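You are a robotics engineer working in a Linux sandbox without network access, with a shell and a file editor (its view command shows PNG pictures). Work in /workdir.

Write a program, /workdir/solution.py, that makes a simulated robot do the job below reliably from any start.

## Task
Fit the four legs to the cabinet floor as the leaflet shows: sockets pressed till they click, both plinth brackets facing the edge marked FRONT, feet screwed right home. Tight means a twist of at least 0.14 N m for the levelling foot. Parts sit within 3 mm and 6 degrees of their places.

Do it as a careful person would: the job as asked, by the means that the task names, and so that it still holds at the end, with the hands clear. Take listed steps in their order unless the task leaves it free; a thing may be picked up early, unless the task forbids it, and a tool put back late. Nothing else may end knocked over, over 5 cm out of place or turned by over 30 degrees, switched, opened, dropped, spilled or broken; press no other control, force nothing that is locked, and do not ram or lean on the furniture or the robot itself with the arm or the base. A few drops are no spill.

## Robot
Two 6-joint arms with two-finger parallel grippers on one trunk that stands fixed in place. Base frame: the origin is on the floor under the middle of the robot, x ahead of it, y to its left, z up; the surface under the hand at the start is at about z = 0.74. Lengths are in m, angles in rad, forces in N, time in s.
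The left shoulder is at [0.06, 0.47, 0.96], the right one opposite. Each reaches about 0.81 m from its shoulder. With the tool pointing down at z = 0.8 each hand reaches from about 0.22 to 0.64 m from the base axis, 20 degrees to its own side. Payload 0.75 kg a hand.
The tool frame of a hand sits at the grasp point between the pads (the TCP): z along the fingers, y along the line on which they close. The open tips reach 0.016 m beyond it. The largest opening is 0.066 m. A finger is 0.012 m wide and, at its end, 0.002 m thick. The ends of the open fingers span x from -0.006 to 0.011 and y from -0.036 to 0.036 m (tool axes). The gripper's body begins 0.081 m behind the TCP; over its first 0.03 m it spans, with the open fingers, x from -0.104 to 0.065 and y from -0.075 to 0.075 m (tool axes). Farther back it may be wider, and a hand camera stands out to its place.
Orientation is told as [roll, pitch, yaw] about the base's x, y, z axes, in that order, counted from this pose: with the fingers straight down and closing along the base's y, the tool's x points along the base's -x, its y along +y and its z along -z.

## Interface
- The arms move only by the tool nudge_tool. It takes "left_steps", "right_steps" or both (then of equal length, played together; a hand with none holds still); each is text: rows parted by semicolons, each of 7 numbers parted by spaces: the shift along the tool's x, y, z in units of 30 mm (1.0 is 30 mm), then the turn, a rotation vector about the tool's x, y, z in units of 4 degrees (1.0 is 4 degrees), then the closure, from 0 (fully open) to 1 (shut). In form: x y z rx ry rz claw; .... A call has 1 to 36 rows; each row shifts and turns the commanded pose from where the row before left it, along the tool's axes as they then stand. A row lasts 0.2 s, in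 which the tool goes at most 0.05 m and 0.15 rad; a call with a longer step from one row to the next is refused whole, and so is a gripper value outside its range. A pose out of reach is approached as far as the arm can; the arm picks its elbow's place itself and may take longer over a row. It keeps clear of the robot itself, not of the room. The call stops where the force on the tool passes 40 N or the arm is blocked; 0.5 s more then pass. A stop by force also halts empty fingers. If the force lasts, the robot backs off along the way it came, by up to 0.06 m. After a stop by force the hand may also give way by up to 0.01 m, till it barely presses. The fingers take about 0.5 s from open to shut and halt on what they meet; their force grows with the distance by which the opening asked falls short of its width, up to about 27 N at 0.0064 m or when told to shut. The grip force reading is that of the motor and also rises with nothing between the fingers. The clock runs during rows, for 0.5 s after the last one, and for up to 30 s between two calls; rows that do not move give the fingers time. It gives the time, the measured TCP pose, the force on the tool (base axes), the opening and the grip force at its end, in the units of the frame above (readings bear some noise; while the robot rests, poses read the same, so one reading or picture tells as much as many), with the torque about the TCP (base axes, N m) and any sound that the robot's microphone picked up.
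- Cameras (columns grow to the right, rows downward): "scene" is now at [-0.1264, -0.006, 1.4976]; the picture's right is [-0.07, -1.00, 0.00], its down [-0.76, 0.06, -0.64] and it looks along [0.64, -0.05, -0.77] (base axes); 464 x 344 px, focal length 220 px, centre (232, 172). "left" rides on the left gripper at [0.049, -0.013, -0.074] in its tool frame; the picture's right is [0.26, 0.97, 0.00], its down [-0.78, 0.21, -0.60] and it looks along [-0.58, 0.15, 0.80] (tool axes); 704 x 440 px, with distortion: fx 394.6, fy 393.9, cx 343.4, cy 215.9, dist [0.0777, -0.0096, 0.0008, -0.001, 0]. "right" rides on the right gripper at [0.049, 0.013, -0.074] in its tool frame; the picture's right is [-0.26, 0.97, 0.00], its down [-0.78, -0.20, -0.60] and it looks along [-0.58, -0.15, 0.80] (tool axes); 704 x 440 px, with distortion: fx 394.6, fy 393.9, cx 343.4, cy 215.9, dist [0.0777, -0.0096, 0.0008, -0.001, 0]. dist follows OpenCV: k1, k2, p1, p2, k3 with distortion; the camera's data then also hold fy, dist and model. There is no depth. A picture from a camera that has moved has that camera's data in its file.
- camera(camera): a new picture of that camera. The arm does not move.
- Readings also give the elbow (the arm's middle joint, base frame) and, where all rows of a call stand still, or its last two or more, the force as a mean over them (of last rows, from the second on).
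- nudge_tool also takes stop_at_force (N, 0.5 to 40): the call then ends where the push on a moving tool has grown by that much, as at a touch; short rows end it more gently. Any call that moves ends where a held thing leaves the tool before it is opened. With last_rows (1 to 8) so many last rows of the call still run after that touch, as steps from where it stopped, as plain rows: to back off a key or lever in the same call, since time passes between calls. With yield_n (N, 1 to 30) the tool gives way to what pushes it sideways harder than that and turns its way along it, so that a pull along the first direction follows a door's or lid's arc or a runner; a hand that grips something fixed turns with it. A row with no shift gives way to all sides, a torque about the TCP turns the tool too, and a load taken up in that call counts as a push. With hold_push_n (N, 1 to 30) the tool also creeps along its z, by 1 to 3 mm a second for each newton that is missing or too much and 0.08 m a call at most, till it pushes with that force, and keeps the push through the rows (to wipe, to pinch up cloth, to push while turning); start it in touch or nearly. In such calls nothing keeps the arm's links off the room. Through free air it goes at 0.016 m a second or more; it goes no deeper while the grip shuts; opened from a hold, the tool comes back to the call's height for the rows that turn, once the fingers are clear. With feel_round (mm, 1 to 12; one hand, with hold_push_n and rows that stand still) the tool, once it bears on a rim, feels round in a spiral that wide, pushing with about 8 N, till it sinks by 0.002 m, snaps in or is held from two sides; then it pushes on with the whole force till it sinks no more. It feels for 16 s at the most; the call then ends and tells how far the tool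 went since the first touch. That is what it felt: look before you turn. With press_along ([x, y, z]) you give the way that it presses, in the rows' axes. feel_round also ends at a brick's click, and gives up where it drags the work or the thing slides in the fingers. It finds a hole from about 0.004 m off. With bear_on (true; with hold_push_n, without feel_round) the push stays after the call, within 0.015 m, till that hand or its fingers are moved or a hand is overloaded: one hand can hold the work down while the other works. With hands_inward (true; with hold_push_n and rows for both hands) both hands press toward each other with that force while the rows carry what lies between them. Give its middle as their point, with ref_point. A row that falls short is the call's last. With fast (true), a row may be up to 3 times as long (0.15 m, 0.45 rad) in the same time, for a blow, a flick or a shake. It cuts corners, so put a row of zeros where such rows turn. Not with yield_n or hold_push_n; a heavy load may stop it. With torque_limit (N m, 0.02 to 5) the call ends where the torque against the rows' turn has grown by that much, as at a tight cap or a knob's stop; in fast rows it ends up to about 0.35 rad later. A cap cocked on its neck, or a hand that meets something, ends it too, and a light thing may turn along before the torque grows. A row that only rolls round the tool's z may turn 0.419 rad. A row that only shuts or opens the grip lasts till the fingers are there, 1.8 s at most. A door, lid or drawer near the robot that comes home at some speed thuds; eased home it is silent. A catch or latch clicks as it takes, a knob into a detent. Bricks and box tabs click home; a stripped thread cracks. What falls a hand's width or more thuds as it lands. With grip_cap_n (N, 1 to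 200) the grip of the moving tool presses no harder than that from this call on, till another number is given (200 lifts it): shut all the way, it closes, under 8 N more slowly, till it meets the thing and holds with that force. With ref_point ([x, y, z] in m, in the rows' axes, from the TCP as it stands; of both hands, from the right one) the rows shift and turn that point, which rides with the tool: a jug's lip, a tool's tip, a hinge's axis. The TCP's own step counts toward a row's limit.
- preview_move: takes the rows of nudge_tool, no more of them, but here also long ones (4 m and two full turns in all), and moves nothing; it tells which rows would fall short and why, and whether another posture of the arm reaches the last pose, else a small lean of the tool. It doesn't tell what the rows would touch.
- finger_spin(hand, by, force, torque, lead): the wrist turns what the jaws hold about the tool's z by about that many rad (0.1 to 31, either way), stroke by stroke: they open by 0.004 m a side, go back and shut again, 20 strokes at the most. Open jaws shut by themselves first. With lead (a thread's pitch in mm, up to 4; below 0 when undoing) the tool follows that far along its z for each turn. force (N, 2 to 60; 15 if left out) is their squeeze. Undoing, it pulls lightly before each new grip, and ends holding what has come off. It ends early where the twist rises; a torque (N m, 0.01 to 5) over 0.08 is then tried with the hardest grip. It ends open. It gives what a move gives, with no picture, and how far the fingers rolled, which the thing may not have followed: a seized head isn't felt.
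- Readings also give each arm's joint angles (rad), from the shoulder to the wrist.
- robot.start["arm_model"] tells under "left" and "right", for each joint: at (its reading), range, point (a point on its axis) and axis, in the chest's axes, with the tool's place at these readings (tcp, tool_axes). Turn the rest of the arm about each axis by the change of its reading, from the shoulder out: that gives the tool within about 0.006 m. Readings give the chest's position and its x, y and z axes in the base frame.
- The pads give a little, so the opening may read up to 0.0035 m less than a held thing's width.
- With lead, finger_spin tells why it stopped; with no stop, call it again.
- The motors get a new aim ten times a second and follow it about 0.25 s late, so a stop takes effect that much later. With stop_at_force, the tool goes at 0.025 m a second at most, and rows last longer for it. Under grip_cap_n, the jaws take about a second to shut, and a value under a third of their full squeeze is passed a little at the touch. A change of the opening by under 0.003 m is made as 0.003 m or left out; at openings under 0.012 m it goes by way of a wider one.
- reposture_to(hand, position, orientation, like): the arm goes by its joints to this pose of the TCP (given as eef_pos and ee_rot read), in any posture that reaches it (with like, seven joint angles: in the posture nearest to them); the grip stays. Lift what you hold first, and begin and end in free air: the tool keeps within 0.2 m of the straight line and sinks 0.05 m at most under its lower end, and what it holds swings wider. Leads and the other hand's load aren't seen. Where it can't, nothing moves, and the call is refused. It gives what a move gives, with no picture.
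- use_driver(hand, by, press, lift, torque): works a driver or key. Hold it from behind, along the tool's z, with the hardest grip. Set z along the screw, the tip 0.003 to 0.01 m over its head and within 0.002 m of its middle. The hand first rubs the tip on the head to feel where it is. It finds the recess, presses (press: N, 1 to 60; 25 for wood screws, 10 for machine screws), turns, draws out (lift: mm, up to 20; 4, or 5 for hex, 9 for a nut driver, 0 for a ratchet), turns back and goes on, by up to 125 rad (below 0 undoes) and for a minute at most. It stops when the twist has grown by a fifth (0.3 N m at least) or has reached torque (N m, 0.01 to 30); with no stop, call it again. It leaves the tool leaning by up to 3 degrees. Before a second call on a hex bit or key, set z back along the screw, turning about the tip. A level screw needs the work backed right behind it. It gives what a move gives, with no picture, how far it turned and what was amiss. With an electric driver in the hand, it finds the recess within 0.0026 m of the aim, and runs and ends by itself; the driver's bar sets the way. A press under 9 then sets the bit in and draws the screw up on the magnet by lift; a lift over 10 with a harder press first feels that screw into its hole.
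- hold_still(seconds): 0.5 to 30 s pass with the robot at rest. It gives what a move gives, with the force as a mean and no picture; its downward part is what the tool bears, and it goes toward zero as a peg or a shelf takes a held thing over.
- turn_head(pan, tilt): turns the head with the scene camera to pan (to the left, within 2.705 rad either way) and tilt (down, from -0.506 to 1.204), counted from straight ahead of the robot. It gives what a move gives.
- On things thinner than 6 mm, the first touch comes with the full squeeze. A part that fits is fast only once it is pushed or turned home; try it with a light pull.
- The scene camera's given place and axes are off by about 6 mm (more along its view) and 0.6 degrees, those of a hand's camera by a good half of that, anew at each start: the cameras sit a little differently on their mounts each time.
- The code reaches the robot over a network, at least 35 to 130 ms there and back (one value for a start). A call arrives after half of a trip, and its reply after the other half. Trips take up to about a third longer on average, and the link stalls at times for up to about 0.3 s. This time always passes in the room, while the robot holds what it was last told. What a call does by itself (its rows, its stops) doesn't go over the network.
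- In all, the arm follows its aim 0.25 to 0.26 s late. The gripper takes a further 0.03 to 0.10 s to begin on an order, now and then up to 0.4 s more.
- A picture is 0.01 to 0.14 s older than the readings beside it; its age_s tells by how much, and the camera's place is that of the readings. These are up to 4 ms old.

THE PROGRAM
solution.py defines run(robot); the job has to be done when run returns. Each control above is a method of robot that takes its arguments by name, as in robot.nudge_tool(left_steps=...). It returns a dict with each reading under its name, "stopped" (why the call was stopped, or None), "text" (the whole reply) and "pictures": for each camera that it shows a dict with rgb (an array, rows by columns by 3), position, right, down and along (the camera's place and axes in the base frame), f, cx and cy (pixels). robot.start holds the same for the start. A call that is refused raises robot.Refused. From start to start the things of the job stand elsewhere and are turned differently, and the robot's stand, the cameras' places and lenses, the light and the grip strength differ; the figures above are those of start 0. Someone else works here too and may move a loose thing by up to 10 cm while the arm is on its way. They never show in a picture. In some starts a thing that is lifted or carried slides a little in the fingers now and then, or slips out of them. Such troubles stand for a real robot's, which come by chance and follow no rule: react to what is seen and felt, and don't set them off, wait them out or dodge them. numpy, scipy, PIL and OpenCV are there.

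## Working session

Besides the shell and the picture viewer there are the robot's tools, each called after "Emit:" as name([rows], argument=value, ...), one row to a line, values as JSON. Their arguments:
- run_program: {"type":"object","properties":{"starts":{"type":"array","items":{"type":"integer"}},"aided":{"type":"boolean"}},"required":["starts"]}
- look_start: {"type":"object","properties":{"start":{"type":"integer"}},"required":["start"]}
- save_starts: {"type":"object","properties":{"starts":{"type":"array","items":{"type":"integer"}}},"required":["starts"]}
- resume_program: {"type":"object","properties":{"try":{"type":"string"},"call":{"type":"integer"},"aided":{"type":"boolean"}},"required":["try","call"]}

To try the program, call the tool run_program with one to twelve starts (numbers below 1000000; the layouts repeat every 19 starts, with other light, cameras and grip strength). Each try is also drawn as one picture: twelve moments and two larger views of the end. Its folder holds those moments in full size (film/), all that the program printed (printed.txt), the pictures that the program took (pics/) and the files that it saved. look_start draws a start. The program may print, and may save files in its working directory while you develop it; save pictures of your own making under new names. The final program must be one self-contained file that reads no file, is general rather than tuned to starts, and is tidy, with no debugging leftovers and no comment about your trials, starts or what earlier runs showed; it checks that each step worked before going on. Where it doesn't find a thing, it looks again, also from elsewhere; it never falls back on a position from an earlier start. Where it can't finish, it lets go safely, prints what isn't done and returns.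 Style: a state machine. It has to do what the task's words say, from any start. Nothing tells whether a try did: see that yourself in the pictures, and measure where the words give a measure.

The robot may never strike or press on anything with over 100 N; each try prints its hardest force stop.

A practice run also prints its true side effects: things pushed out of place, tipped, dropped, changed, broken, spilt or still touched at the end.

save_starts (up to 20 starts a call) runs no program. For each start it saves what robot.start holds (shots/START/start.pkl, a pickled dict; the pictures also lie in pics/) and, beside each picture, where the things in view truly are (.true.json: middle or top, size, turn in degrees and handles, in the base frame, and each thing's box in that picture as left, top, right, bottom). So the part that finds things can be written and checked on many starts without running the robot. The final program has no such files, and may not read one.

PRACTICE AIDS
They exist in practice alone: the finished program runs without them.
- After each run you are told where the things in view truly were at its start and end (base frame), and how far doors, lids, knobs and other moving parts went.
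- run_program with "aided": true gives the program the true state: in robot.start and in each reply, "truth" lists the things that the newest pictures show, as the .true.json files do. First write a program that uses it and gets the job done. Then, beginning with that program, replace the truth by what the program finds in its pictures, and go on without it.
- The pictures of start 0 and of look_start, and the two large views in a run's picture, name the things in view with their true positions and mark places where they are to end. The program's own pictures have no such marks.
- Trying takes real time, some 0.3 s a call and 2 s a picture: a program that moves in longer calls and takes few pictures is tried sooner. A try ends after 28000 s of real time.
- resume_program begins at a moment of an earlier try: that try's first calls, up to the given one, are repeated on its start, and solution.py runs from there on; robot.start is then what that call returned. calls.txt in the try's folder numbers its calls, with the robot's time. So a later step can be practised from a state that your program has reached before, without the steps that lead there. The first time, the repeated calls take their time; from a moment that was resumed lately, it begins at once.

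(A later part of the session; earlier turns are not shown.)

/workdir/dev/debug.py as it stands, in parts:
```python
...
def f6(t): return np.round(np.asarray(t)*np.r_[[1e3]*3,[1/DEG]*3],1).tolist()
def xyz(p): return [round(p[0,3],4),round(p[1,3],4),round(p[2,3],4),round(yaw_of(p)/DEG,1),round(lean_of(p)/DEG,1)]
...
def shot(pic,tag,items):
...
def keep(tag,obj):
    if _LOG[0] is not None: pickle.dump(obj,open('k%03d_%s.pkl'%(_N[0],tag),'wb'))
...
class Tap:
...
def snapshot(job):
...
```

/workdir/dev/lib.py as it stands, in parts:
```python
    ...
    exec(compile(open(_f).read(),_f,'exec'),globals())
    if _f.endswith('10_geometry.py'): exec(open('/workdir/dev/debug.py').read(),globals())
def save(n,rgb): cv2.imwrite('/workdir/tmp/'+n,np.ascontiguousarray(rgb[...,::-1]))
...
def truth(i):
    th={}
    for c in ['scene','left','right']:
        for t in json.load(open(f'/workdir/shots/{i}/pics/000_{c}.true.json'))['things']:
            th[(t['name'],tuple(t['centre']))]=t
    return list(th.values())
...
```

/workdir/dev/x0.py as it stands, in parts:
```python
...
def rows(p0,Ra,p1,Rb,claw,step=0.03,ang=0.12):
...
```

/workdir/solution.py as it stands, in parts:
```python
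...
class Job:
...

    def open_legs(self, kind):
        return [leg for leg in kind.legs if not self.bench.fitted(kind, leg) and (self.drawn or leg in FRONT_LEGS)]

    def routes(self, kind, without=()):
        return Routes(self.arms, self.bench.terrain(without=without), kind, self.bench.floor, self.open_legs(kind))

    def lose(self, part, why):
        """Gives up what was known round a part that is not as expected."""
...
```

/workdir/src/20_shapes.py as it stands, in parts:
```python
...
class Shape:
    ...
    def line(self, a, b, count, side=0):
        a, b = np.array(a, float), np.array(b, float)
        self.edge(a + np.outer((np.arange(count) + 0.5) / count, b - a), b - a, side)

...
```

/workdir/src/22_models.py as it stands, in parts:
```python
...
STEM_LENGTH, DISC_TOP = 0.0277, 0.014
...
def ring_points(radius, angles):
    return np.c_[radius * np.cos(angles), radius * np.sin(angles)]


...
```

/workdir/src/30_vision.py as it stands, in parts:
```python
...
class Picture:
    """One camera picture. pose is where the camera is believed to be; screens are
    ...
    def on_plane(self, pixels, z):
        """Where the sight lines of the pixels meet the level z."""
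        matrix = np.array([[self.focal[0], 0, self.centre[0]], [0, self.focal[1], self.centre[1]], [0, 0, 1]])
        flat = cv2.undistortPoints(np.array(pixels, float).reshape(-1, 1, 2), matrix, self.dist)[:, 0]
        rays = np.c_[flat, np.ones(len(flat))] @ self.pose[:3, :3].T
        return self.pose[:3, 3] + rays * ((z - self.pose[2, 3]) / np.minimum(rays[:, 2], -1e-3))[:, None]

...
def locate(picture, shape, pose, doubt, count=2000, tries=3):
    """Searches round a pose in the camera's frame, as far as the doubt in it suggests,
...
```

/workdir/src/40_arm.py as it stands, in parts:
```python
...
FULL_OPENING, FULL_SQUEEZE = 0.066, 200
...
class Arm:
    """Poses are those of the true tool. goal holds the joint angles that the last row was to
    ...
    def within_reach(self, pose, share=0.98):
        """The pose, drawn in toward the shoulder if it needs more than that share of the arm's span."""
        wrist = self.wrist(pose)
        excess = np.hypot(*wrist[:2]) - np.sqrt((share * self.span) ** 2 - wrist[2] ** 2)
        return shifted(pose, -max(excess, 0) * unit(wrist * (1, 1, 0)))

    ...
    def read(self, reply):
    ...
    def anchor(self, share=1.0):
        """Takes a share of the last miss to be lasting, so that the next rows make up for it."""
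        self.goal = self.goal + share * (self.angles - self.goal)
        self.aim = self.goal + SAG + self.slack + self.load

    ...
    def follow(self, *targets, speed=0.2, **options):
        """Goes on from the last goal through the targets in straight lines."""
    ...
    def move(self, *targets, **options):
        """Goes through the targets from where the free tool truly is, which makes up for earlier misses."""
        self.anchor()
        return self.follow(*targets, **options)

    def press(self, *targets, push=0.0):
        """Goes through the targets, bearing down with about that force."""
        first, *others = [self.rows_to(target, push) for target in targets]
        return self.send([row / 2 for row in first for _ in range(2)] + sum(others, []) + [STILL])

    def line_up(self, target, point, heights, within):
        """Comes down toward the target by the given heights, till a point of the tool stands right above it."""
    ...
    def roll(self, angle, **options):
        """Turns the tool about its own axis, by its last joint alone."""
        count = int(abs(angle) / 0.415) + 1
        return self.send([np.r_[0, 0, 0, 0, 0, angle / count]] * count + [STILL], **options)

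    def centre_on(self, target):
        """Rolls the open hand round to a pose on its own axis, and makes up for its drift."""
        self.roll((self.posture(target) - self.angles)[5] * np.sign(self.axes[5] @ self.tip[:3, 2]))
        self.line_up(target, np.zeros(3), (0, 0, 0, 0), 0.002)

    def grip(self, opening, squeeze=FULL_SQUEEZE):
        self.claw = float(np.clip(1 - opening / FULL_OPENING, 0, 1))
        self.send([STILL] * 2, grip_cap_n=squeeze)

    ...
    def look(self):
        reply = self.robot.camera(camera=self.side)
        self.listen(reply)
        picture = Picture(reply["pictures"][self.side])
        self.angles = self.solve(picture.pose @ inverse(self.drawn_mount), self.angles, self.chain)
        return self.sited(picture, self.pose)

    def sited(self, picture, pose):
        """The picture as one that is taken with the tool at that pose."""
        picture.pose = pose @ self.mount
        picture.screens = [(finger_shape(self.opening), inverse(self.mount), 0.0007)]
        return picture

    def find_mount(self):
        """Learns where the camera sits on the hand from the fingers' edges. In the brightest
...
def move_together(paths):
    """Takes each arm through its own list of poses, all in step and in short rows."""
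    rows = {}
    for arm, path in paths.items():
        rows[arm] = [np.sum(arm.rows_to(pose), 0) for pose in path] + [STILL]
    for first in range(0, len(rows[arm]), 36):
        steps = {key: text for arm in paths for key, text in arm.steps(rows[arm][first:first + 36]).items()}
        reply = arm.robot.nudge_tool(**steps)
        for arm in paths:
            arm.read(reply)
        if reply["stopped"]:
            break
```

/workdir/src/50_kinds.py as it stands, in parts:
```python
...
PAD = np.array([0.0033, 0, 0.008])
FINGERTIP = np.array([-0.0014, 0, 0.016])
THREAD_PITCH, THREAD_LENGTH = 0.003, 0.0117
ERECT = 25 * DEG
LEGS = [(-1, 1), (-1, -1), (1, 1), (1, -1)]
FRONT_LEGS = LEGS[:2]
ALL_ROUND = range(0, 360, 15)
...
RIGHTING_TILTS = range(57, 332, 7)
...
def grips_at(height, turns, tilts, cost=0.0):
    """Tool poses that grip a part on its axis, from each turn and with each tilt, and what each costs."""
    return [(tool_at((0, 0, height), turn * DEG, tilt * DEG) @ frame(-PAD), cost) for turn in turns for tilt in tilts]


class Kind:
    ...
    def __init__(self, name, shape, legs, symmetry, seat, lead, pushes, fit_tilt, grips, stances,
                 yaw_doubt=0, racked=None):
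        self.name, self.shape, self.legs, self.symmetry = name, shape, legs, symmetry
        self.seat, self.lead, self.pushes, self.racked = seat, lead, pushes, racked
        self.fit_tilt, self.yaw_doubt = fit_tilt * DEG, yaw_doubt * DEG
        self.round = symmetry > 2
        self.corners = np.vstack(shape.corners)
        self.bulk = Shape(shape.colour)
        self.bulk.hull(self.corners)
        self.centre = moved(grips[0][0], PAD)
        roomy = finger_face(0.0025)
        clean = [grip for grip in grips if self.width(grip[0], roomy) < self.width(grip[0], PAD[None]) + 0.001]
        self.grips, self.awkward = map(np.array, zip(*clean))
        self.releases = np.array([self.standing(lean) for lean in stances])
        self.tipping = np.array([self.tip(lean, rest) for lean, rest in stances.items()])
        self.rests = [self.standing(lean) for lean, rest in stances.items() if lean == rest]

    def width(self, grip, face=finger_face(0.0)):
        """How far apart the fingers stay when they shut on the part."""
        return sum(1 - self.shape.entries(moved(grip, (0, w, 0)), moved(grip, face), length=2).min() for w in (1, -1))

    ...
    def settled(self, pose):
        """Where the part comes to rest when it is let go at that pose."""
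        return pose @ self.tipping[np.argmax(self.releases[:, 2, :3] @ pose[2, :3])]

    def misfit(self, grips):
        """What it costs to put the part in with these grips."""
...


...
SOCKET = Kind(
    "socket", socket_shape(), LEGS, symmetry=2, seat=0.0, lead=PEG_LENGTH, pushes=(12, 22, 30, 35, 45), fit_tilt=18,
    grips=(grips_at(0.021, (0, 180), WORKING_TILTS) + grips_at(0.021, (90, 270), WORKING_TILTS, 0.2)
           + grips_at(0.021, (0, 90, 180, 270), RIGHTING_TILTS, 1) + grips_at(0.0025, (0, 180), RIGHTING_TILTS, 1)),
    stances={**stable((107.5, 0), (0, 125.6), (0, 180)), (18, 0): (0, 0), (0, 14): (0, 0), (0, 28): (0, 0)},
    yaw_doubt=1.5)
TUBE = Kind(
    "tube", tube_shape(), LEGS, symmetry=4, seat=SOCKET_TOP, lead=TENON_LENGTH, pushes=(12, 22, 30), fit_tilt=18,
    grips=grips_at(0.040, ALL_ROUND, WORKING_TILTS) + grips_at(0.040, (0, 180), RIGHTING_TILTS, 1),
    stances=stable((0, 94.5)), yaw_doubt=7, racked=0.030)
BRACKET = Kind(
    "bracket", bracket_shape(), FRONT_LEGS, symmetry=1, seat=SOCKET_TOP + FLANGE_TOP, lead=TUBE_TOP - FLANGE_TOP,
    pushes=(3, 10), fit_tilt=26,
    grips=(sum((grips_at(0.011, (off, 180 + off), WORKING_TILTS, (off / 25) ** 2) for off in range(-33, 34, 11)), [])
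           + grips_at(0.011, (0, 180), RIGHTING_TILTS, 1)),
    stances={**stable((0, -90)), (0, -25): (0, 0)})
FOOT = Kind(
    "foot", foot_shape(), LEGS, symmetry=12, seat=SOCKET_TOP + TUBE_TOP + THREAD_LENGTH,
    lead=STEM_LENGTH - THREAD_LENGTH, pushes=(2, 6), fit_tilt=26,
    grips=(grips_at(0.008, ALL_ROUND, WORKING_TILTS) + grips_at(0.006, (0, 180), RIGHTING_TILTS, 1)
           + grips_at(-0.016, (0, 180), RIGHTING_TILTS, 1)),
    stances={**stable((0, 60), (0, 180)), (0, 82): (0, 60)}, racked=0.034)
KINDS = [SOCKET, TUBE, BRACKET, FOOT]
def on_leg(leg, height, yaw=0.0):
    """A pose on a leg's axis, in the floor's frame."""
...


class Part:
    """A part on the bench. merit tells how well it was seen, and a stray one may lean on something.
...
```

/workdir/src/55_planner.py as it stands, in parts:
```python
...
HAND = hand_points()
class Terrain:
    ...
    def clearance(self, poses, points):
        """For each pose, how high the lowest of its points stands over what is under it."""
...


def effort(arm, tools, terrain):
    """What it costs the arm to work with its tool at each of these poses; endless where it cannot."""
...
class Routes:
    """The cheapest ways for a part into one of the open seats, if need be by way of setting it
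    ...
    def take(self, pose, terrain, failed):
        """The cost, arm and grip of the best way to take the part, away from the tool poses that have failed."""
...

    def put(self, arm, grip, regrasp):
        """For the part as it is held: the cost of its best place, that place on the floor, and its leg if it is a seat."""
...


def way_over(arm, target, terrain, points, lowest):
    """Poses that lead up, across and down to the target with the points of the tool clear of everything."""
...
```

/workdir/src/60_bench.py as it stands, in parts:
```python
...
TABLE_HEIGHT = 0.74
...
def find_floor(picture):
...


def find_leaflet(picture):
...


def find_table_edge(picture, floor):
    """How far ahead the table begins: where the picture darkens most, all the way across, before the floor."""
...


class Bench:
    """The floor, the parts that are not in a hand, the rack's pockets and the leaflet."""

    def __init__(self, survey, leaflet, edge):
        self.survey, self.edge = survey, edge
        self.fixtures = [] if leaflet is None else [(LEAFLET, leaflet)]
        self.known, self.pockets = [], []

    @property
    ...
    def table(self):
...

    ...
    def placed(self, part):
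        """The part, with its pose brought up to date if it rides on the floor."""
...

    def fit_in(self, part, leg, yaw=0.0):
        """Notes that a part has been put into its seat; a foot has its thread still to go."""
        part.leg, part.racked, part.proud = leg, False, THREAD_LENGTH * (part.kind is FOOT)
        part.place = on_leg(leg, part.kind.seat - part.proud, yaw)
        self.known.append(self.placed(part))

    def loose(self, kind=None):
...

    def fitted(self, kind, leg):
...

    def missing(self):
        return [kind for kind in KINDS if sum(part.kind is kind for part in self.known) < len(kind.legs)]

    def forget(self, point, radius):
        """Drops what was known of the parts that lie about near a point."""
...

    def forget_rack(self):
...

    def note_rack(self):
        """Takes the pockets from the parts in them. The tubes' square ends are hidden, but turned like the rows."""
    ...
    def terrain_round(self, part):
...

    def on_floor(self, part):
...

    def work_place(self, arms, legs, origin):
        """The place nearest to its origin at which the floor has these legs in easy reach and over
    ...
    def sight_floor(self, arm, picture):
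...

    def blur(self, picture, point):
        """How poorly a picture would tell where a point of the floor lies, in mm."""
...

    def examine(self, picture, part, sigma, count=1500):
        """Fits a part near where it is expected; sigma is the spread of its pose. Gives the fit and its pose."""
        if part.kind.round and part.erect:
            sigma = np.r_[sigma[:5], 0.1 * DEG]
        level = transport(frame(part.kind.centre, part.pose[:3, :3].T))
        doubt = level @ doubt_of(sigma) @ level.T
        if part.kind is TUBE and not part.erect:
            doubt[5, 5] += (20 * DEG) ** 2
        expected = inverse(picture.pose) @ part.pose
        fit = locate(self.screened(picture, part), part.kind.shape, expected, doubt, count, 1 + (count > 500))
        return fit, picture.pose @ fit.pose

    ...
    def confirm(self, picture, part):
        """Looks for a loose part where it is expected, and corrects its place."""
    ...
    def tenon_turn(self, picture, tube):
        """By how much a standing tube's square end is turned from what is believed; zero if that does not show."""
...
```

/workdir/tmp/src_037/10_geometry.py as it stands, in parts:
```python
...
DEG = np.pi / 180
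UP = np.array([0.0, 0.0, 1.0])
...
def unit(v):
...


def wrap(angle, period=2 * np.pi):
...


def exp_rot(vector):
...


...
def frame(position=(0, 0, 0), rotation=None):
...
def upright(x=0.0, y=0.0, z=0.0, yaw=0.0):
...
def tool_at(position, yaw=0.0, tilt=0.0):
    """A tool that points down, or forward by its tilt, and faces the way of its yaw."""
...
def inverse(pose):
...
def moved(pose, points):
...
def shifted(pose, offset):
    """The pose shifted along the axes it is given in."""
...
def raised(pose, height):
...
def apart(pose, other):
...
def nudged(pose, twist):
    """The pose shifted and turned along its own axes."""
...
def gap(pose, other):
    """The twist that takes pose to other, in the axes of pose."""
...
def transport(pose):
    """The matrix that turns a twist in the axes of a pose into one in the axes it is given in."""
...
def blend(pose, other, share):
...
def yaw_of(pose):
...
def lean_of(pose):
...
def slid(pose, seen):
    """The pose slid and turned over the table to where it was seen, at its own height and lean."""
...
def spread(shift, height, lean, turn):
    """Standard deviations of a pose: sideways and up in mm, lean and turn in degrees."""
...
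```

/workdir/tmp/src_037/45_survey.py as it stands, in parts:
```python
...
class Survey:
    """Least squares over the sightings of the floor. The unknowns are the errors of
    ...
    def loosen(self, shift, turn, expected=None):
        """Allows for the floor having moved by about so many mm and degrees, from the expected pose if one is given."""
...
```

```bash
cd /workdir; python3 - <<'E'
p='src/60_bench.py'; s=open(p).read()
s=s.replace("        if part.kind.round and part.erect:\n","        if part.kind.round and abs(part.pose[2, 2]) > np.cos(ERECT):\n")
open(p,'w').write(s)
p='src/50_kinds.py'; s=open(p).read()
s=s.replace("+ grips_at(-0.016, (0, 180), RIGHTING_TILTS, 1)),","+ grips_at(-0.016, (0, 180), RIGHTING_TILTS, 1) + grips_at(-0.016, ALL_ROUND, (180,), 1)),")
open(p,'w').write(s)
E
cat > src/65_worker.py <<'E'
# ----------------------------------------------------------------------------
# The moves and checks that the states of the job share
# ----------------------------------------------------------------------------

# Hand poses for the left arm, mirrored for the right: x, y, z, yaw, tilt.
FLOOR_VIEWS = [(-0.20, 0.11, 0.20, -10, 0), (-0.15, 0.10, 0.13, -35, 0), (-0.12, 0.13, 0.10, -10, 18),
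               (-0.15, 0.04, 0.10, 25, 0), (-0.05, 0.14, 0.12, -65, 10)]
STOCK_VIEWS = [(0.27, 0.21, 0.96, 0, 0), (0.27, 0.36, 0.96, 0, 0), (0.45, 0.35, 0.96, 0, 0), (0.45, 0.21, 0.96, 0, 0)]
SIDE_VIEWS = [(-0.075, 0, 0.05, 0, 20), (-0.05, 0.02, 0.06, 0, 10), (-0.09, -0.02, 0.06, 0, 15)]
PARKED = (0.28, 0.36, 0.98, 0, 0)
# The search for a seat: radius in mm, share of the doubt in the part's yaw, push in N.
CIRCLES = [(2, 0, 4), (3.5, 0, 5), (3.5, 0, 7), (5, 0.5, 7), (5, -0.5, 7), (6.5, 1, 7), (6.5, -1, 7)]
EMPTY_HEIGHT = 0.865
MOST_SETBACKS = 40


def view_for(arm, view, origin=np.eye(4)):
    x, y, z, yaw, tilt = view
    return arm.within_reach(origin @ tool_at((x, arm.sign * y, z), arm.sign * yaw * DEG, tilt * DEG), 0.95)


def view_of(arm, spot, yaw):
    """A pose from which the hand's camera has a spot of the table in the middle of its picture."""
    view = tool_at((0, 0, 0.95), yaw - arm.sign * 15 * DEG)
    middle = arm.sited(arm.lens, view).on_plane(arm.lens.centre, TABLE_HEIGHT)[0]
    view = shifted(view, (*(spot[:2] - middle[:2]), 0))
    return arm.within_reach(shifted(view, (max(0.19 - view[0, 3], 0), 0, 0)), 0.95)


class Dropped(Exception):
    """The part has left the fingers."""


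class Stuck(Exception):
    """The job cannot go on."""


class Worker:
    """arm is the arm at work, part what it works on, and grip the tool's pose in that part's frame.
    While the part is carried, holding is the opening at which the fingers took it."""

    def __init__(self, robot):
        self.robot = robot
        self.arms = [Arm(robot, "left"), Arm(robot, "right")]
        self.bench = self.arm = self.part = self.grip = None
        self.holding = self.last_held = None
        self.setbacks = 0

    def setback(self, what):
        print("Setback:", what)
        log("SETBACK", what)  #dbg
        self.setbacks += 1
        if self.setbacks > MOST_SETBACKS:
            raise Stuck("too many setbacks")

    # Getting about

    def bulk(self):
        """Points on the hand and on what it holds."""
        return np.vstack([HAND, moved(inverse(self.grip), self.part.kind.corners)]) if self.holding else HAND

    def park(self, arm):
        if arm.claw < 1 and (abs(arm.pose[1, 3]) < 0.3 or arm.pose[2, 3] < 0.93):
            arm.move(*way_over(arm, view_for(arm, PARKED), self.bench.terrain(0.016), HAND, EMPTY_HEIGHT))

    def travel(self, arm, target):
        """Takes an arm over everything to the target, after the other one has made way."""
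        self.park(self.arms[arm is self.arms[0]])
        path = [target]
        if apart(arm.pose, target) > 0.03 or np.linalg.norm(gap(arm.pose, target)[3:]) > 10 * DEG:
            path = way_over(arm, target, self.bench.terrain(0.016), self.bulk(), 0 if self.holding else EMPTY_HEIGHT)
        path = chaos(self, arm, path)  #dbg
        arrived = arm.move(*path)
        self.check_hold()
        if not arrived:
            self.setback("the %s arm was stopped on its way" % arm.side)
            arm.move(raised(arm.pose, 0.04))
            self.travel(arm, target)

    # Looking

    def overview(self):
        """A picture of the head camera and the floor's pose in it; the head turns till it is found."""
        for pan, tilt in (None, None), (0, 0.85), (0.25, 0.7), (-0.25, 1.0):
            if pan is not None:
                self.robot.turn_head(pan=pan, tilt=tilt)
            picture = Picture(self.robot.camera(camera="scene")["pictures"]["scene"])
            floor = find_floor(picture)
            if floor is not None:
                return picture, floor
        raise Stuck("the cabinet floor was not found")

    def track_floor(self, arm, picture):
        """Measures the floor in the arm's picture, and tells whether it was there. If not, it is sought anew."""
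        bench = self.bench
        bench.survey.loosen(2, 0.6)
        if bench.sight_floor(arm, picture):
            return True
        self.setback("the floor is not where it was")
        self.travel(arm, view_for(arm, PARKED))
        bench.survey.loosen(15, 3, self.overview()[1])
        for view in FLOOR_VIEWS[:2]:
            self.travel(arm, view_for(arm, view, frame(bench.floor[:3, 3] + 0.04 * UP)))
            bench.sight_floor(arm, self.past_part(arm.look()))
        return False

    def past_part(self, picture):
        """The picture of the arm at work, with a screen for what it holds."""
        if self.holding:
            picture.screens.append((self.part.kind.shape, inverse(self.arm.mount) @ inverse(self.grip), 0.002))
        return picture

    def viewpoint(self, part, behind=0.012):
        """Where the open hand stands clear above a part that it is to take, and has it in full view."""
        target = part.pose @ self.grip
        rise = moved(part.pose, part.kind.corners)[:, 2].max() + 0.016 - moved(target, HAND)[:, 2].min()
        view = target @ frame((behind, 0, -rise))
        view = self.arm.within_reach(raised(view, target[2, 3] + rise - view[2, 3]))
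        return raised(view, max(0.014 - self.bench.terrain().clearance(view, HAND), 0))

    def lookout(self, above, place):
        """A pose near the given one from where the camera can well measure a place on the floor."""
        arm, terrain, rated = self.arm, self.bench.terrain(), []
        for turn in (0, 30, -30, 60, -60, 90, -90):
            turned = frame(above[:3, 3], exp_rot(turn * DEG * UP) @ above[:3, :3])
            back = unit(turned[:3, 0] * (1, 1, 0))
            for behind, aside in np.mgrid[0:0.17:0.04, -0.04:0.05:0.04].reshape(2, -1).T:
                view = arm.within_reach(shifted(turned, behind * back + aside * np.cross(UP, back)), 0.96)
                view = raised(view, max(0.012 - terrain.clearance(view, self.bulk()), 0))
                cost = 10 * apart(view, above) + abs(turn) / 20 + effort(arm, view[None], terrain)[0] / 5
                if self.holding:
                    cost += 60 * max(self.bench.edge + 0.05 - view[0, 3], 0)
                if cost < min([entry[0] for entry in rated], default=np.inf):
                    cost += self.bench.blur(self.past_part(arm.sited(arm.lens, view)), place[:3, 3])
                    rated.append((cost, view))
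        log("lookout", [(round(c, 1), round(apart(v, above), 3)) for c, v in sorted(rated, key=lambda e: e[0])[:1]])  #dbg
        return min(rated, key=lambda entry: entry[0], default=(0, above))[1]

    def measure_grip(self, picture):
        """Finds how the part lies between the fingers; it may have slid along them or swung round their line."""
        arm, kind = self.arm, self.part.kind
        pads = transport(self.grip @ frame(PAD))
        spin = transport(frame(kind.centre))[:, 5] * (4 if kind is BRACKET else 1) * DEG
        for wider in (1, 3):
            sigma = np.r_[2.5e-3 * wider, 0.7e-3, 2.5e-3 * wider, 1 * DEG, 3 * DEG * wider, 0.5 * DEG]
            doubt = pads @ np.diag(sigma ** 2) @ pads.T + np.outer(spin, spin)
            fit = locate(picture, kind.shape, inverse(arm.mount) @ inverse(self.grip), doubt, 1500 * wider)
            log("held", kind.name, round(fit.match, 2), int(fit.support), f6(gap(inverse(self.grip), arm.mount @ fit.pose)), arm.opening)  #dbg
            if fit.match > 0.7:
                break
        shot(picture, "held", [(kind.shape, fit.pose)])  #dbg
        if fit.match > 0.5:
            self.grip = inverse(arm.mount @ fit.pose)

    def side_view(self, part):
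        """Looks from the front for a part on its leg, down in its seat or perched on it, and notes how
        proud it stands. Gives the twist by which it is off its place, or None if it is not there."""
        bench, kind, believed = self.bench, part.kind, part.proud
        arm, turn = self.arms[part.leg[1] < 0], 10 if kind is BRACKET else 1
        for view in SIDE_VIEWS:
            view = view_for(arm, view, bench.floor @ on_leg(part.leg, part.place[2, 3] + kind.centre[2]))
            self.travel(arm, raised(view, max(0.012 - bench.terrain().clearance(view, HAND), 0)))
            picture = arm.look()
            if bench.blur(picture, part.place[:3, 3]) < 10 and not self.track_floor(arm, picture):
                continue
            sightings = []
            for part.proud, lean in (believed, 0.4), (kind.mouth / 2, 3), (kind.mouth, 5):
                sightings.append(bench.examine(picture, bench.placed(part), spread(1.5 + lean / 3, 5, lean, turn)))
                if sightings[0][0].match > 0.7:
                    break
            fit, seen = max(sightings, key=lambda sighting: sighting[0].match + 0.1 * (sighting is sightings[0]))
            off, part.proud = gap(bench.floor @ part.place, seen), believed
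            log("side", kind.name, [round(s[0].match, 2) for s in sightings], int(fit.support), f6(off))  #dbg
            shot(picture, "side", [(kind.shape, fit.pose)])  #dbg
            if fit.match > 0.55 and fit.support > 40:
                part.proud = off[2] * (off[2] > 0.003)
                return off
        return None

    # Taking hold and letting go

    def close_on(self, arm, part, squeeze=FULL_SQUEEZE):
        """Comes down round a part and shuts the fingers; if they do not find it, they open and rise again."""
        target = part.pose @ self.grip
        approach = target @ frame((0, 0, -0.014))
        for _ in range(3):
            arm.move(approach, speed=0.1)
            if apart(arm.pose, approach) < 0.008:
                arm.line_up(target, PAD, (0.005, 0, 0, 0, 0), 0.002)
                break
        log("close_on", f6(gap(target, arm.pose)), round(part.kind.width(self.grip), 4))  #dbg
        if apart(arm.pose, target) < 0.005:
            arm.grip(0, squeeze)
            if -0.006 < arm.opening - part.kind.width(self.grip) < 0.002:
                return True
        arm.grip(FULL_OPENING)
        arm.move(approach, raised(approach, 0.04), speed=0.1)
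        return False

    def take_hold(self, part, arm=None, squeeze=FULL_SQUEEZE):
        """Grips a fitted part as uprightly as an arm can; a foot dead on its axis, for turning."""
        kind, bench = part.kind, self.bench
        grips = np.array([tool_at((0, 0, 0.005), turn * DEG) for turn in ALL_ROUND]) if kind is FOOT else kind.grips
        costs = {one: effort(one, part.pose @ grips, bench.terrain_round(part)) + 2 * kind.misfit(grips)
                 for one in ([arm] if arm else self.arms)}
        self.arm = arm = min(costs, key=lambda one: costs[one].min())
        self.grip = grips[costs[arm].argmin()]
        for _ in range(3 if costs[arm].min() < np.inf else 0):
            self.travel(arm, self.lookout(self.viewpoint(bench.placed(part)), part.place))
            if self.track_floor(arm, arm.look()):
                self.travel(arm, self.viewpoint(bench.placed(part)))
                if self.close_on(arm, part, squeeze):
                    return True
        return False

    def let_go(self, arm):
        self.holding = None
        arm.grip(FULL_OPENING)
        arm.move(raised(arm.pose, 0.025), speed=0.08)

    def check_hold(self):
        if self.holding:
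            if self.arm.opening < self.holding - 0.006:
                raise Dropped
            self.last_held = self.arm.pose[:3, 3]

    # Putting in

    def seek(self, mouth):
        """Brings the part down on the mouth of its seat, and circles it there under a light push till it sinks in."""
        arm, kind, clicks = self.arm, self.part.kind, self.arm.clicks
        tip = moved(inverse(self.grip), (0, 0, kind.corners[:, 2].min()))
        arm.line_up(mouth @ self.grip, tip, [0.011, 0.008, 0.005] + [0.003] * 5, 0.0011)
        self.check_hold()
        arm.anchor(0.75)
        arm.follow(raised(mouth @ self.grip, -0.001))
        depth = 0.0
        for radius, turn, push in CIRCLES:
            ring = ring_points(radius / 1e3, np.arange(8) * np.pi / 4)
            arm.press(*[mouth @ upright(x, y, -0.001 - max(depth, 0), turn * kind.yaw_doubt) @ self.grip
                        for x, y in [(0, 0), *ring, (0, 0)]], push=push)
            self.check_hold()
            depth = mouth[2, 3] + self.grip[2, 3] - arm.pose[2, 3]
            log("height", f6(np.r_[arm.pose[:3, 3] - (mouth @ self.grip)[:3, 3], gap(mouth @ self.grip, arm.pose)[3:]]), arm.force, arm.clicks)  #dbg
            if depth > min(0.3 * kind.lead, 0.008) or arm.clicks > clicks:
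                return True
        return False

    def bear_down(self, target, clicks):
        """Presses harder and harder till a socket clicks, or another part is all the way down."""
        arm, kind = self.arm, self.part.kind
        for push in kind.pushes:
            steady = arm.press(raised(target, max(arm.pose[2, 3] - target[2, 3] - 0.004, 0)), push=push)
            down = arm.pose[2, 3] - target[2, 3] < 0.002
            log("height", f6(np.r_[arm.pose[:3, 3] - target[:3, 3], gap(target, arm.pose)[3:]]), arm.force, arm.clicks)  #dbg
            if not steady or (arm.clicks > clicks if kind is SOCKET else down):
                break
        arm.press(target)
        return down or arm.clicks > clicks
E
cat > src/70_job.py <<'E'
# ----------------------------------------------------------------------------
# The job, as a state machine: each state is a method that returns the next one
# ----------------------------------------------------------------------------

STROKE, LIGHT_SQUEEZE, TIGHT = 4.1, 8, 0.25
MOST_CHOICES = 90


class Job(Worker):
    """place is the held part's goal in the floor's frame, and leg that goal's leg, if it is a seat.
    drawn tells whether the floor has been drawn nearer from its origin, and trouble where a part was lost."""

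    def __init__(self, robot):
        super().__init__(robot)
        self.origin = self.place = self.leg = None
        self.drawn = False
        self.trouble, self.failed_grips = [], []
        self.choices = self.misses = 0

    def run(self):
        state = self.survey
        state = getattr(self, "first", state)  #dbg
        while state:
            checkpoint(self, state)  #dbg
            try:
                state = state()
            except Dropped:
                state = self.recover
            except (Stuck, self.robot.Refused) as reason:
                print("Stopping:", reason)
                log(traceback.format_exc())  #dbg
                state = None if state == self.withdraw else self.withdraw
        undone = ["%s of the %s %s leg" % (kind.name, "front" if leg[0] < 0 else "back", "left" if leg[1] > 0 else "right")
                  for kind in KINDS for leg in kind.legs if not (self.bench and self.bench.done(kind, leg))]
        print("Not done: " + ", ".join(undone) if undone else "All four legs are fitted.")

    # Finding things

    def survey(self):
        """Finds the floor with the head camera, then calibrates each arm on it."""
        for arm in self.arms:
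            arm.move(view_for(arm, PARKED))
        picture, floor = self.overview()
        self.bench = bench = Bench(Survey(self.arms, floor), find_leaflet(picture), find_table_edge(picture, floor))
        for arm in self.arms:
            mounted, seen = False, 0
            for view in FLOOR_VIEWS:
                arm.move(view_for(arm, view, frame(bench.floor[:3, 3])))
                mounted = mounted or arm.find_mount()
                seen += bench.sight_floor(arm, arm.look())
            self.park(arm)
            if not mounted or seen < len(FLOOR_VIEWS) - 1:
                self.setback("the %s hand's camera did not find the floor or its fingers" % arm.side)
                return self.survey
        self.origin = bench.floor
        return self.take_stock

    def take_stock(self):
        """Finds the parts where they are laid out."""
        for arm in self.arms:
            for view in STOCK_VIEWS:
                if self.bench.missing():
                    self.travel(arm, view_for(arm, view))
                    self.bench.take_stock(arm.look())
        return self.search

    def search(self):
        """Looks for missing parts however they lie: first where the trouble was, then all over the table."""
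        bench = self.bench
        spots = np.mgrid[bench.edge + 0.05:0.82:0.14, -0.56:0.57:0.14].reshape(2, -1).T
        spots = sorted(spots, key=lambda spot: min((np.linalg.norm(spot - at[:2]) for at in self.trouble), default=0))
        looks = [(spot, yaw, True) for yaw in (0, 40, -40) for spot in self.trouble]
        looks += [(spot, 0, bool(self.trouble)) for spot in spots] + [(spot, 30, True) for spot in spots]
        for count, (spot, yaw, strays) in enumerate(looks):
            if count == len(self.trouble):
                self.search_seats()
            if not bench.missing():
                return self.choose
            arm = self.arms[int(spot[1] < 0)]
            self.travel(arm, view_of(arm, spot, yaw * DEG))
            bench.take_stock(arm.look(), strays)
        raise Stuck("not found: " + ", ".join(kind.name for kind in bench.missing()))

    def recover(self):
        """Opens the hand that has lost its part, and goes looking for that."""
        self.holding = None
        self.trouble = [self.arm.pose[:3, 3], self.last_held]
        self.setback("a %s slipped out" % self.part.kind.name)
        self.arm.grip(FULL_OPENING)
        self.bench.forget(self.trouble[0], 0.1)
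        return self.search

    # Moving parts

    def choose(self):
        """Takes the steps in the leaflet's order, each with the part, hand and grip that come easiest."""
        bench, self.choices = self.bench, self.choices + 1
        if self.choices > MOST_CHOICES:
            raise Stuck("the job makes no headway")
        self.part = next((part for part in bench.parts if part.leg and not part.fast), None)
        if self.part:
            return self.screw_in if self.part.kind is FOOT else self.press_home
        kind = next((kind for kind in KINDS if bench.open_legs(kind)), None)
        if kind is None:
            return self.square_brackets
        if not self.ready_legs(kind):
            return self.slide_floor
        parts = bench.loose(kind)
        in_the_way = [part for part in parts if bench.on_floor(part)]
        routes = self.routes(kind, parts, in_the_way)
        ways = [(*routes.take(part.pose, bench.terrain_round(part), self.failed_grips), part) for part in parts]
        cost, self.arm, self.grip, self.part = min(
            ways, key=lambda way: way[0] + 15 * apart(way[3].pose, bench.floor) - 100 * (way[3] in in_the_way))
        log("chosen", kind.name, self.arm.side, round(cost, 1), xyz(self.part.pose), "tilt", round(np.arccos(-self.grip[2, 2]) / DEG), "tool", round(np.arccos(-(self.part.pose @ self.grip)[2, 2]) / DEG))  #dbg
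        if cost == np.inf:
            raise Stuck("no way to take a " + kind.name)
        return self.pick

    def pick(self):
        """Finds the part again from just above it, takes it and lifts it clear."""
        arm, part, bench = self.arm, self.part, self.bench
        if part.kind is TUBE and part.erect and not part.racked:
            self.travel(arm, self.viewpoint(part, behind=0.07))
            picture = arm.look()
            turn = upright(yaw=bench.tenon_turn(picture, part) if bench.confirm(picture, part) else 0)
            part.pose, self.grip = part.pose @ turn, inverse(turn) @ self.grip
        for _ in range(3):
            expected = part.pose
            self.travel(arm, self.viewpoint(part))
            if not bench.confirm(arm.look(), part):
                return self.lose(part, "a %s is not where it was" % part.kind.name)
            if apart(expected, part.pose) < 0.01:
                break
        if effort(arm, part.pose @ self.grip[None], bench.terrain_round(part))[0] == np.inf:
            self.setback("a %s needs another grip" % part.kind.name)
            return self.choose
        if not self.close_on(arm, part):
            self.failed_grips.append(part.pose @ self.grip)
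            return self.lose(part, "the fingers did not get hold of a " + part.kind.name)
        self.grip = nudged(self.grip, gap(part.pose @ self.grip, arm.pose) * (1, 0, 1, 0, 1, 0))
        bench.known.remove(part)
        self.holding, self.last_held, self.place, self.misses = arm.opening, part.middle, None, 0
        arm.move(raised(arm.pose, 0.012 + part.racked * STEM_LENGTH), speed=0.06)
        self.check_hold()
        self.measure_grip(arm.look())
        return self.carry

    def carry(self):
        """Brings the part over its next place, and from there measures both it and the floor."""
        arm, kind, bench = self.arm, self.part.kind, self.bench
        for _ in range(5):
            if self.place is None or not self.feasible():
                cost, self.place, self.leg = self.routes(kind, [self.part]).put(arm, self.grip, self.misses > 1)
                log("place", round(cost, 1), self.leg, xyz(self.place), "tool", round(np.arccos(-(self.place @ self.grip)[2, 2]) / DEG))  #dbg
                if cost == np.inf:
                    break
            sees_floor = (self.place @ self.grip)[2, 2] < -np.cos(30 * DEG)
            self.travel(arm, self.lookout(self.above_place(), self.place) if sees_floor else self.above_place())
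            picture, floor = arm.look(), bench.floor
            self.measure_grip(picture)
            if sees_floor and not self.track_floor(arm, self.past_part(picture)):
                continue
            if apart(floor, bench.floor) < 0.01 and self.feasible():
                self.travel(arm, self.above_place())
                return self.insert if self.leg else self.set_down
        self.setback("a %s cannot be put anywhere as it is held" % kind.name)
        self.failed_grips.append(self.part.pose @ self.grip)
        return self.put_back

    def put_back(self):
        """Brings the part back over the spot that it was taken from."""
        self.place, self.leg = inverse(self.bench.floor) @ self.part.pose, None
        self.travel(self.arm, raised(self.above_place(), self.part.racked * STEM_LENGTH))
        return self.set_down

    def set_down(self):
        """Stands the part down, for the other hand or for another grip."""
        arm, part, place = self.arm, self.part, self.bench.floor @ self.place
        arm.line_up(place @ self.grip, inverse(self.grip)[:3, 3], (0.010, 0.006, 0.003, 0.003), 0.0025)
        self.check_hold()
        arm.press(raised(place @ self.grip, -0.004))
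        log("down", f6(gap(place, arm.pose @ inverse(self.grip))), arm.force)  #dbg
        pose = part.kind.settled(slid(place, arm.pose @ inverse(self.grip)))
        racked = part.racked and apart(place, part.pose) < 0.004
        self.bench.known.append(Part(part.kind, pose, racked, stray=lean_of(place) > 5 * DEG, merit=1.0))
        self.let_go(arm)
        return self.choose

    def slide_floor(self):
        """Slides the floor by its front legs with both hands: nearer for the work on the back legs, then back."""
        bench, nearer = self.bench, not self.drawn
        goal = bench.work_place(self.arms, LEGS if nearer else FRONT_LEGS, self.origin)
        handles = [bench.fitted(TUBE, leg) or bench.fitted(SOCKET, leg) for leg in FRONT_LEGS]
        if distance_to_go(bench.floor, goal) > 0.015 and all(map(self.take_hold, handles, self.arms)):
            floor = bench.floor
            holds = {arm: inverse(floor) @ arm.pose for arm in self.arms}
            shares = np.linspace(0, 1, int(distance_to_go(floor, goal) / 0.007) + 3)[1:]
            move_together({arm: [raised(blend(floor, goal, share) @ hold, -0.002) for share in shares]
                           for arm, hold in holds.items()})
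            bench.survey.loosen(5, 2, blend(*(arm.pose @ inverse(hold) for arm, hold in holds.items()), 0.5))
            log("slid", xyz(goal), xyz(bench.floor))  #dbg
        for arm in self.arms:
            if arm.claw > 0:
                self.let_go(arm)
        self.drawn = nearer and distance_to_go(bench.floor, goal) < 0.025
        if nearer and not self.drawn:
            self.setback("the floor did not come along")
        return self.choose

    # Fitting parts

    def insert(self):
        """Works the part into its seat and presses it home."""
        arm, part, kind = self.arm, self.part, self.part.kind
        seat, clicks = self.bench.floor @ self.place, arm.clicks
        if not self.seek(raised(seat, kind.lead)):
            self.setback("a %s did not enter its seat" % kind.name)
            arm.follow(raised(seat, kind.lead + 0.02) @ self.grip, speed=0.05)
            self.place, self.misses = None, self.misses + 1
            return self.carry
        target = slid(seat, arm.pose @ inverse(self.grip)) @ self.grip
        arm.follow(target, speed=0.04)
        home = self.bear_down(target, clicks)
        self.bench.fit_in(part, self.leg, yaw_of(self.place))
        self.let_go(arm)
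        part.fast = home and kind is not FOOT
        return self.screw_in if kind is FOOT else self.inspect

    def inspect(self):
        """Looks whether the part that was worked on is all the way down in its seat."""
        part = self.part
        if not self.find_on_leg(part):
            return self.lose(part, "a %s is not in its seat" % part.kind.name)
        part.fast = part.fast and part.proud == 0
        if not part.fast:
            self.setback("a %s is not right home" % part.kind.name)
        return self.choose

    def press_home(self):
        """Takes a part that is not yet home anew, and presses it again."""
        part = self.part
        if self.take_hold(part):
            part.fast = self.bear_down(self.bench.floor @ part.place @ self.grip, self.arm.clicks)
            part.proud = 0.0
            self.let_go(self.arm)
        return self.inspect

    def screw_in(self):
        """Runs a foot down nearly all of its thread, in long strokes with a light grip."""
        foot = self.part
        if not self.take_hold(foot, squeeze=LIGHT_SQUEEZE):
            return self.inspect
        arm, start, room = self.arm, self.grip @ upright(yaw=-STROKE / 2), STROKE / 2
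        while True:
            turn = np.clip((foot.proud - 0.001) / THREAD_PITCH * 2 * np.pi, 0, room)
            free = arm.roll(turn, torque_limit=0.15)
            foot.proud -= turn * THREAD_PITCH / (2 * np.pi)
            log("stroke", round(turn, 2), free, f6(gap(self.bench.placed(foot).pose @ start, arm.pose)))  #dbg
            arm.grip(FULL_OPENING)
            if not free or foot.proud < 0.0012:
                return self.tighten
            arm.centre_on(self.bench.placed(foot).pose @ start)
            arm.grip(0, LIGHT_SQUEEZE)
            room = STROKE

    def tighten(self):
        """Turns the foot on, with the hand centred anew each time, till it has twice withstood the torque."""
        foot, arm, stops = self.part, self.arm, 0
        for _ in range(8):
            arm.centre_on(raised(self.bench.floor @ foot.place @ self.grip, 0.002))
            reply = self.robot.finger_spin(hand=arm.side, by=2, force=15, torque=TIGHT, lead=1e3 * THREAD_PITCH)
            arm.read(reply)
            log("spun", f6(gap(self.bench.floor @ foot.place @ self.grip, arm.pose)))  #dbg
            arm.grip(FULL_OPENING)
            stops = stops + 1 if "twist" in (reply["stopped"] or "") else 0
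            if stops == 2:
                break
        foot.fast, foot.proud = stops == 2, 0.0
        self.let_go(arm)
        return self.inspect

    def square_brackets(self):
        """The brackets turn freely on their tubes: two fingertips on the plate set each square to the front."""
        plate = tool_at((BRACKET.corners[:, 0].min(), 0, 0.007), 0, 30 * DEG) @ frame(-FINGERTIP)
        for arm, leg in zip(self.arms, FRONT_LEGS):
            bracket = self.bench.fitted(BRACKET, leg)
            for tries_left in range(4, -1, -1):
                off = self.side_view(bracket)
                bracket.fast = off is not None and abs(off[5]) < (2 if tries_left > 1 else 4) * DEG
                if bracket.fast or not tries_left:
                    break
                touch, ahead = self.bench.placed(bracket).pose @ plate, self.bench.floor[:3, 0]
                arm.grip(0.034)
                for distance in (0.03, 0.02, 0.014):
                    arm.move(shifted(touch, -distance * ahead))
                arm.follow(shifted(touch, 0.004 * ahead), speed=0.02)
                log("squared", f6(gap(touch, arm.pose)), arm.force)  #dbg
                arm.follow(shifted(touch, -0.02 * ahead), speed=0.04)
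                arm.grip(FULL_OPENING)
        return self.withdraw

    def withdraw(self):
        """Puts back what is still held, and takes both hands clear."""
        self.setbacks = 0
        if self.holding:
            self.put_back()
            self.set_down()
        for arm in self.arms:
            if arm.claw > 0:
                self.let_go(arm)
        for arm in self.arms if self.bench else []:
            self.park(arm)

    # What the states go by

    def ready_legs(self, kind):
        """The open legs to work on as the floor now lies; the front feet go in once it is back in its place."""
        front_ready = not (self.drawn and kind is FOOT)
        return [leg for leg in self.bench.open_legs(kind) if (front_ready if leg in FRONT_LEGS else self.drawn)]

    def routes(self, kind, parts, without=()):
        bench = self.bench
        terrain = bench.terrain(parts=[part for part in bench.parts if part not in without])
        toppled = not all(part.erect for part in parts)
        return Routes(self.arms, terrain, bench.edge, kind, bench.floor, self.ready_legs(kind), toppled)

    def above_place(self):
        return raised(self.bench.floor @ self.place @ self.grip, 0.02 + (self.part.kind.lead if self.leg else 0))

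    def feasible(self):
        cost = effort(self.arm, self.bench.floor @ self.place @ self.grip[None], self.bench.terrain())[0]
        return cost + (self.part.kind.misfit(self.grip) if self.leg else 0) < np.inf

    def find_on_leg(self, part):
        """Whether a part is on its leg. One that is only perched on its seat counts as loose from then on."""
        off = self.side_view(part)
        if off is not None and part.proud > part.kind.mouth - 0.3 * part.kind.lead:
            part.pose, part.leg, part.stray = nudged(self.bench.floor @ part.place, off), None, True
        return off is not None

    def search_seats(self):
        """A part that was lost over its seat may have fallen into it."""
        bench = self.bench
        for kind in bench.missing():
            for leg in bench.open_legs(kind):
                if any(np.linalg.norm((bench.floor @ on_leg(leg, 0))[:2, 3] - at[:2]) < 0.05 for at in self.trouble):
                    part = Part(kind, bench.floor)
                    bench.fit_in(part, leg)
                    if not self.find_on_leg(part):
                        bench.known.remove(part)

    def lose(self, part, why):
        """Gives up what was known round a part that is not as expected, and gives the state that finds it again."""
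        self.setback(why)
        if part.racked:
            self.trouble = []
            self.bench.forget_rack()
            return self.take_stock
        self.trouble, part.leg = [part.middle], None
        self.bench.forget(part.middle, 0.12)
        return self.search


def run(robot):
    robot = Tap(robot)  #dbg
    Job(robot).run()
E
python3 - <<'E'
p='src/60_bench.py'; s=open(p).read()
s=s.replace('''    def missing(self):''','''    def open_legs(self, kind):
        return [leg for leg in kind.legs if not self.fitted(kind, leg)]

    def done(self, kind, leg):
        return any(part.kind is kind and part.leg == leg and part.fast for part in self.known)

    def missing(self):''')
s=s.replace('''part.leg, part.racked, part.proud = leg, False, THREAD_LENGTH * (part.kind is FOOT)''','''part.leg, part.racked, part.stray, part.proud = leg, False, False, part.kind.thread''')
s=s.replace('''class Bench:''','''def distance_to_go(floor, goal):
    """About how far the floor's corners are from where they would be at the goal."""
    return apart(floor, goal) + 0.2 * abs(wrap(yaw_of(goal) - yaw_of(floor)))


class Bench:''')
open(p,'w').write(s)
p='src/50_kinds.py'; s=open(p).read()
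s=s.replace("yaw_doubt=0, racked=None):","yaw_doubt=0, racked=None, thread=0.0):")
s=s.replace("        self.round = symmetry > 2\n","        self.thread, self.mouth, self.round = thread, lead + thread, symmetry > 2\n")
s=s.replace("(0, 82): (0, 60)}, racked=0.034)","(0, 82): (0, 60)}, racked=0.034, thread=THREAD_LENGTH)")
open(p,'w').write(s)
p='src/40_arm.py'; s=open(p).read()
s=s.replace('''    for arm, path in paths.items():
        rows[arm] =''','''    for arm, path in paths.items():
        arm.anchor()
        rows[arm] =''')
open(p,'w').write(s)
p='dev/debug.py'; s=open(p).read()
s+='''
def checkpoint(job,state):
    log("== STATE", state.__name__, job.part and job.part.kind.name, job.arm and job.arm.side, job.leg)
    if getattr(job.robot, "truth", None): log("truth", [(t["name"][-6:], *t["centre"], t["yaw"] + 90, t["tilt"]) for t in job.robot.truth if job.part and job.part.kind.name in t["name"]])
    robot, job.robot = job.robot, None
    for arm in job.arms: arm.robot = None
    if state.__name__ in ("choose", "recover"): keep("job", (state.__name__, snapshot(job)))
    job.robot = robot
    for arm in job.arms: arm.robot = robot
_CHAOS=[None]
def chaos(job,arm,path):
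    return _CHAOS[0](job,arm,path) if _CHAOS[0] and job.holding else path
'''
open(p,'w').write(s)
E
python3 build.py dev
cat > tmp/t7.py <<'E'
exec(open('dev/lib.py').read())
import types
NM={'socket':'leg socket','tube':'leg tube','foot':'levelling foot','bracket':'plinth bracket'}
Z={'socket':0.751,'tube':0.770,'foot':0.774,'bracket':0.74}
log=lambda *a: print(*a,end=' ')
for s in range(19):
    r=types.SimpleNamespace(start=start(s)); arms=[Arm(r,'left'),Arm(r,'right')]; T=truth(s)
    tp=lambda t,z: upright(*t['centre'][:2],z,(t['yaw']+90)*DEG)
    F=tp([t for t in T if t['name']=='cabinet floor'][0],0.758)
    pic=Picture(r.start['pictures']['scene']); e=find_table_edge(pic,F); l=log; log=lambda *a:0; lf=find_leaflet(pic); log=l
    b=Bench(Survey(arms,F),lf,e)
    b.known=[Part(k,tp(t,Z[k.name]),k.racked is not None) for k in KINDS for t in T if t['name']==NM[k.name]]; b.note_rack()
    so=sorted([p for p in b.known if p.kind is SOCKET],key=lambda p:apart(p.pose,F))
    b.known=[p for p in b.known if p not in so[:2]]
    print(s,round(e,3),np.array(xyz(F))[[0,1,3]],end=' '); t=time.time(); W=b.work_place(arms,LEGS,F)
    b.survey.loosen(0,0,W); b.known=[p for p in b.known if p.kind is not SOCKET]
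    b.work_place(arms,FRONT_LEGS,F)
    R=Routes(arms,b.terrain(),e,BRACKET,W,FRONT_LEGS,False)
    print([round(float(R.take(p.pose,b.terrain_round(p),[])[0]),1) for p in b.loose(BRACKET)],'%.1fs'%(time.time()-t))
E
python3 tmp/t7.py
```

```text
dev 2178 lines
0 0.28 [ 0.504 -0.067  3.   ] work place [-0.1   0.04  0.  ] 0.934 0 -0.032 work place [0. 0. 0.] 0.91 0 -0.132 [4.4, inf] 0.9s
1 0.336 [  0.549   0.004 -10.   ] work place [-0.14  0.    8.  ] 0.932 0 0.017 work place [0. 0. 0.] 0.904 0 -0.106 [5.5, 5.0] 0.7s
2 0.34 [ 0.566 -0.025 -3.   ] work place [-0.15  0.02  4.  ] 0.936 0 0.011 work place [0. 0. 4.] 0.935 0 -0.139 [15.4, 5.6] 0.8s
3 0.352 [ 0.55  -0.008 15.   ] work place [ -0.14   0.01 -16.  ] 0.931 0 0.029 work place [0. 0. 0.] 0.914 0 -0.081 [12.5, 6.8] 0.7s
4 0.34 [  0.565   0.008 -10.   ] work place [-0.15  0.    8.  ] 0.936 0 0.015 work place [0. 0. 0.] 0.921 0 -0.118 [6.3, 6.1] 0.8s
5 0.286 [ 0.545 -0.039  3.   ] work place [-0.14  0.02  0.  ] 0.927 0 -0.027 work place [0. 0. 0.] 0.922 0 -0.167 [4.3, 3.8] 0.7s
6 0.336 [ 0.581 -0.011 -5.   ] work place [-0.17  0.01  4.  ] 0.935 0 0.012 work place [-0.01  0.01  0.  ] 0.926 0 -0.139 [5.9, 4.2] 0.8s
7 0.35 [ 0.537 -0.022 -8.   ] work place [-0.12  0.02  8.  ] 0.939 0 0.018 work place [0. 0. 0.] 0.91 0 -0.084 [31.8, 4.1] 0.7s
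8 0.292 [ 0.486 -0.068 10.   ] work place [-0.08  0.02  0.  ] 0.929 0 -0.007 work place [0. 0. 0.] 0.893 0 -0.087 [2.8, 12.8] 0.8s
9 0.336 [ 0.572  0.023 -2.   ] work place [-0.16 -0.01  0.  ] 0.934 0 0.014 work place [-0.01  0.    0.  ] 0.926 0 -0.136 [15.0, 12.4] 0.7s
10 0.338 [ 0.56  -0.017  9.   ] work place [-0.15  0.01 -8.  ] 0.931 0 0.015 work place [0. 0. 0.] 0.912 0 -0.117 [12.9, 17.7] 0.8s
11 0.348 [  0.553   0.003 -10.   ] work place [-0.14 -0.01 12.  ] 0.934 0 0.025 work place [0. 0. 0.] 0.91 0 -0.098 [7.2, 6.3] 0.7s
12 0.246 [ 0.416 -0.03   1.   ] work place [-0.01  0.    4.  ] 0.931 0 -0.064 work place [0. 0. 0.] 0.776 0 -0.083 [15.9, 11.2] 0.8s
13 0.322 [ 0.521 -0.013  6.   ] work place [-0.11  0.   -4.  ] 0.934 0 0.001 work place [0. 0. 0.] 0.864 0 -0.1 [4.6, 3.7] 0.8s
14 0.338 [ 0.549 -0.006  2.   ] work place [-0.14  0.    0.  ] 0.93 0 0.019 work place [0. 0. 0.] 0.893 0 -0.121 [3.2, 6.8] 0.8s
15 0.332 [ 0.523 -0.035 -1.   ] work place [-0.11  0.04  0.  ] 0.932 0 0.006 work place [0. 0. 0.] 0.897 0 -0.104 [inf, 1.6] 0.7s
16 0.35 [ 0.563 -0.007 12.   ] work place [ -0.15   0.01 -12.  ] 0.935 0 0.022 work place [0. 0. 0.] 0.924 0 -0.102 [5.3, 6.1] 0.8s
17 0.336 [ 0.549 -0.035 -2.   ] work place [-0.14  0.04  0.  ] 0.931 0 0.017 work place [0. 0. 0.] 0.929 0 -0.123 [14.7, 3.1] 0.8s
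18 0.338 [  0.544  -0.004 -11.   ] work place [-0.13  0.   12.  ] 0.934 0 0.011 work place [0. 0. 0.] 0.907 0 -0.097 [16.4, 1.8] 0.8s
```

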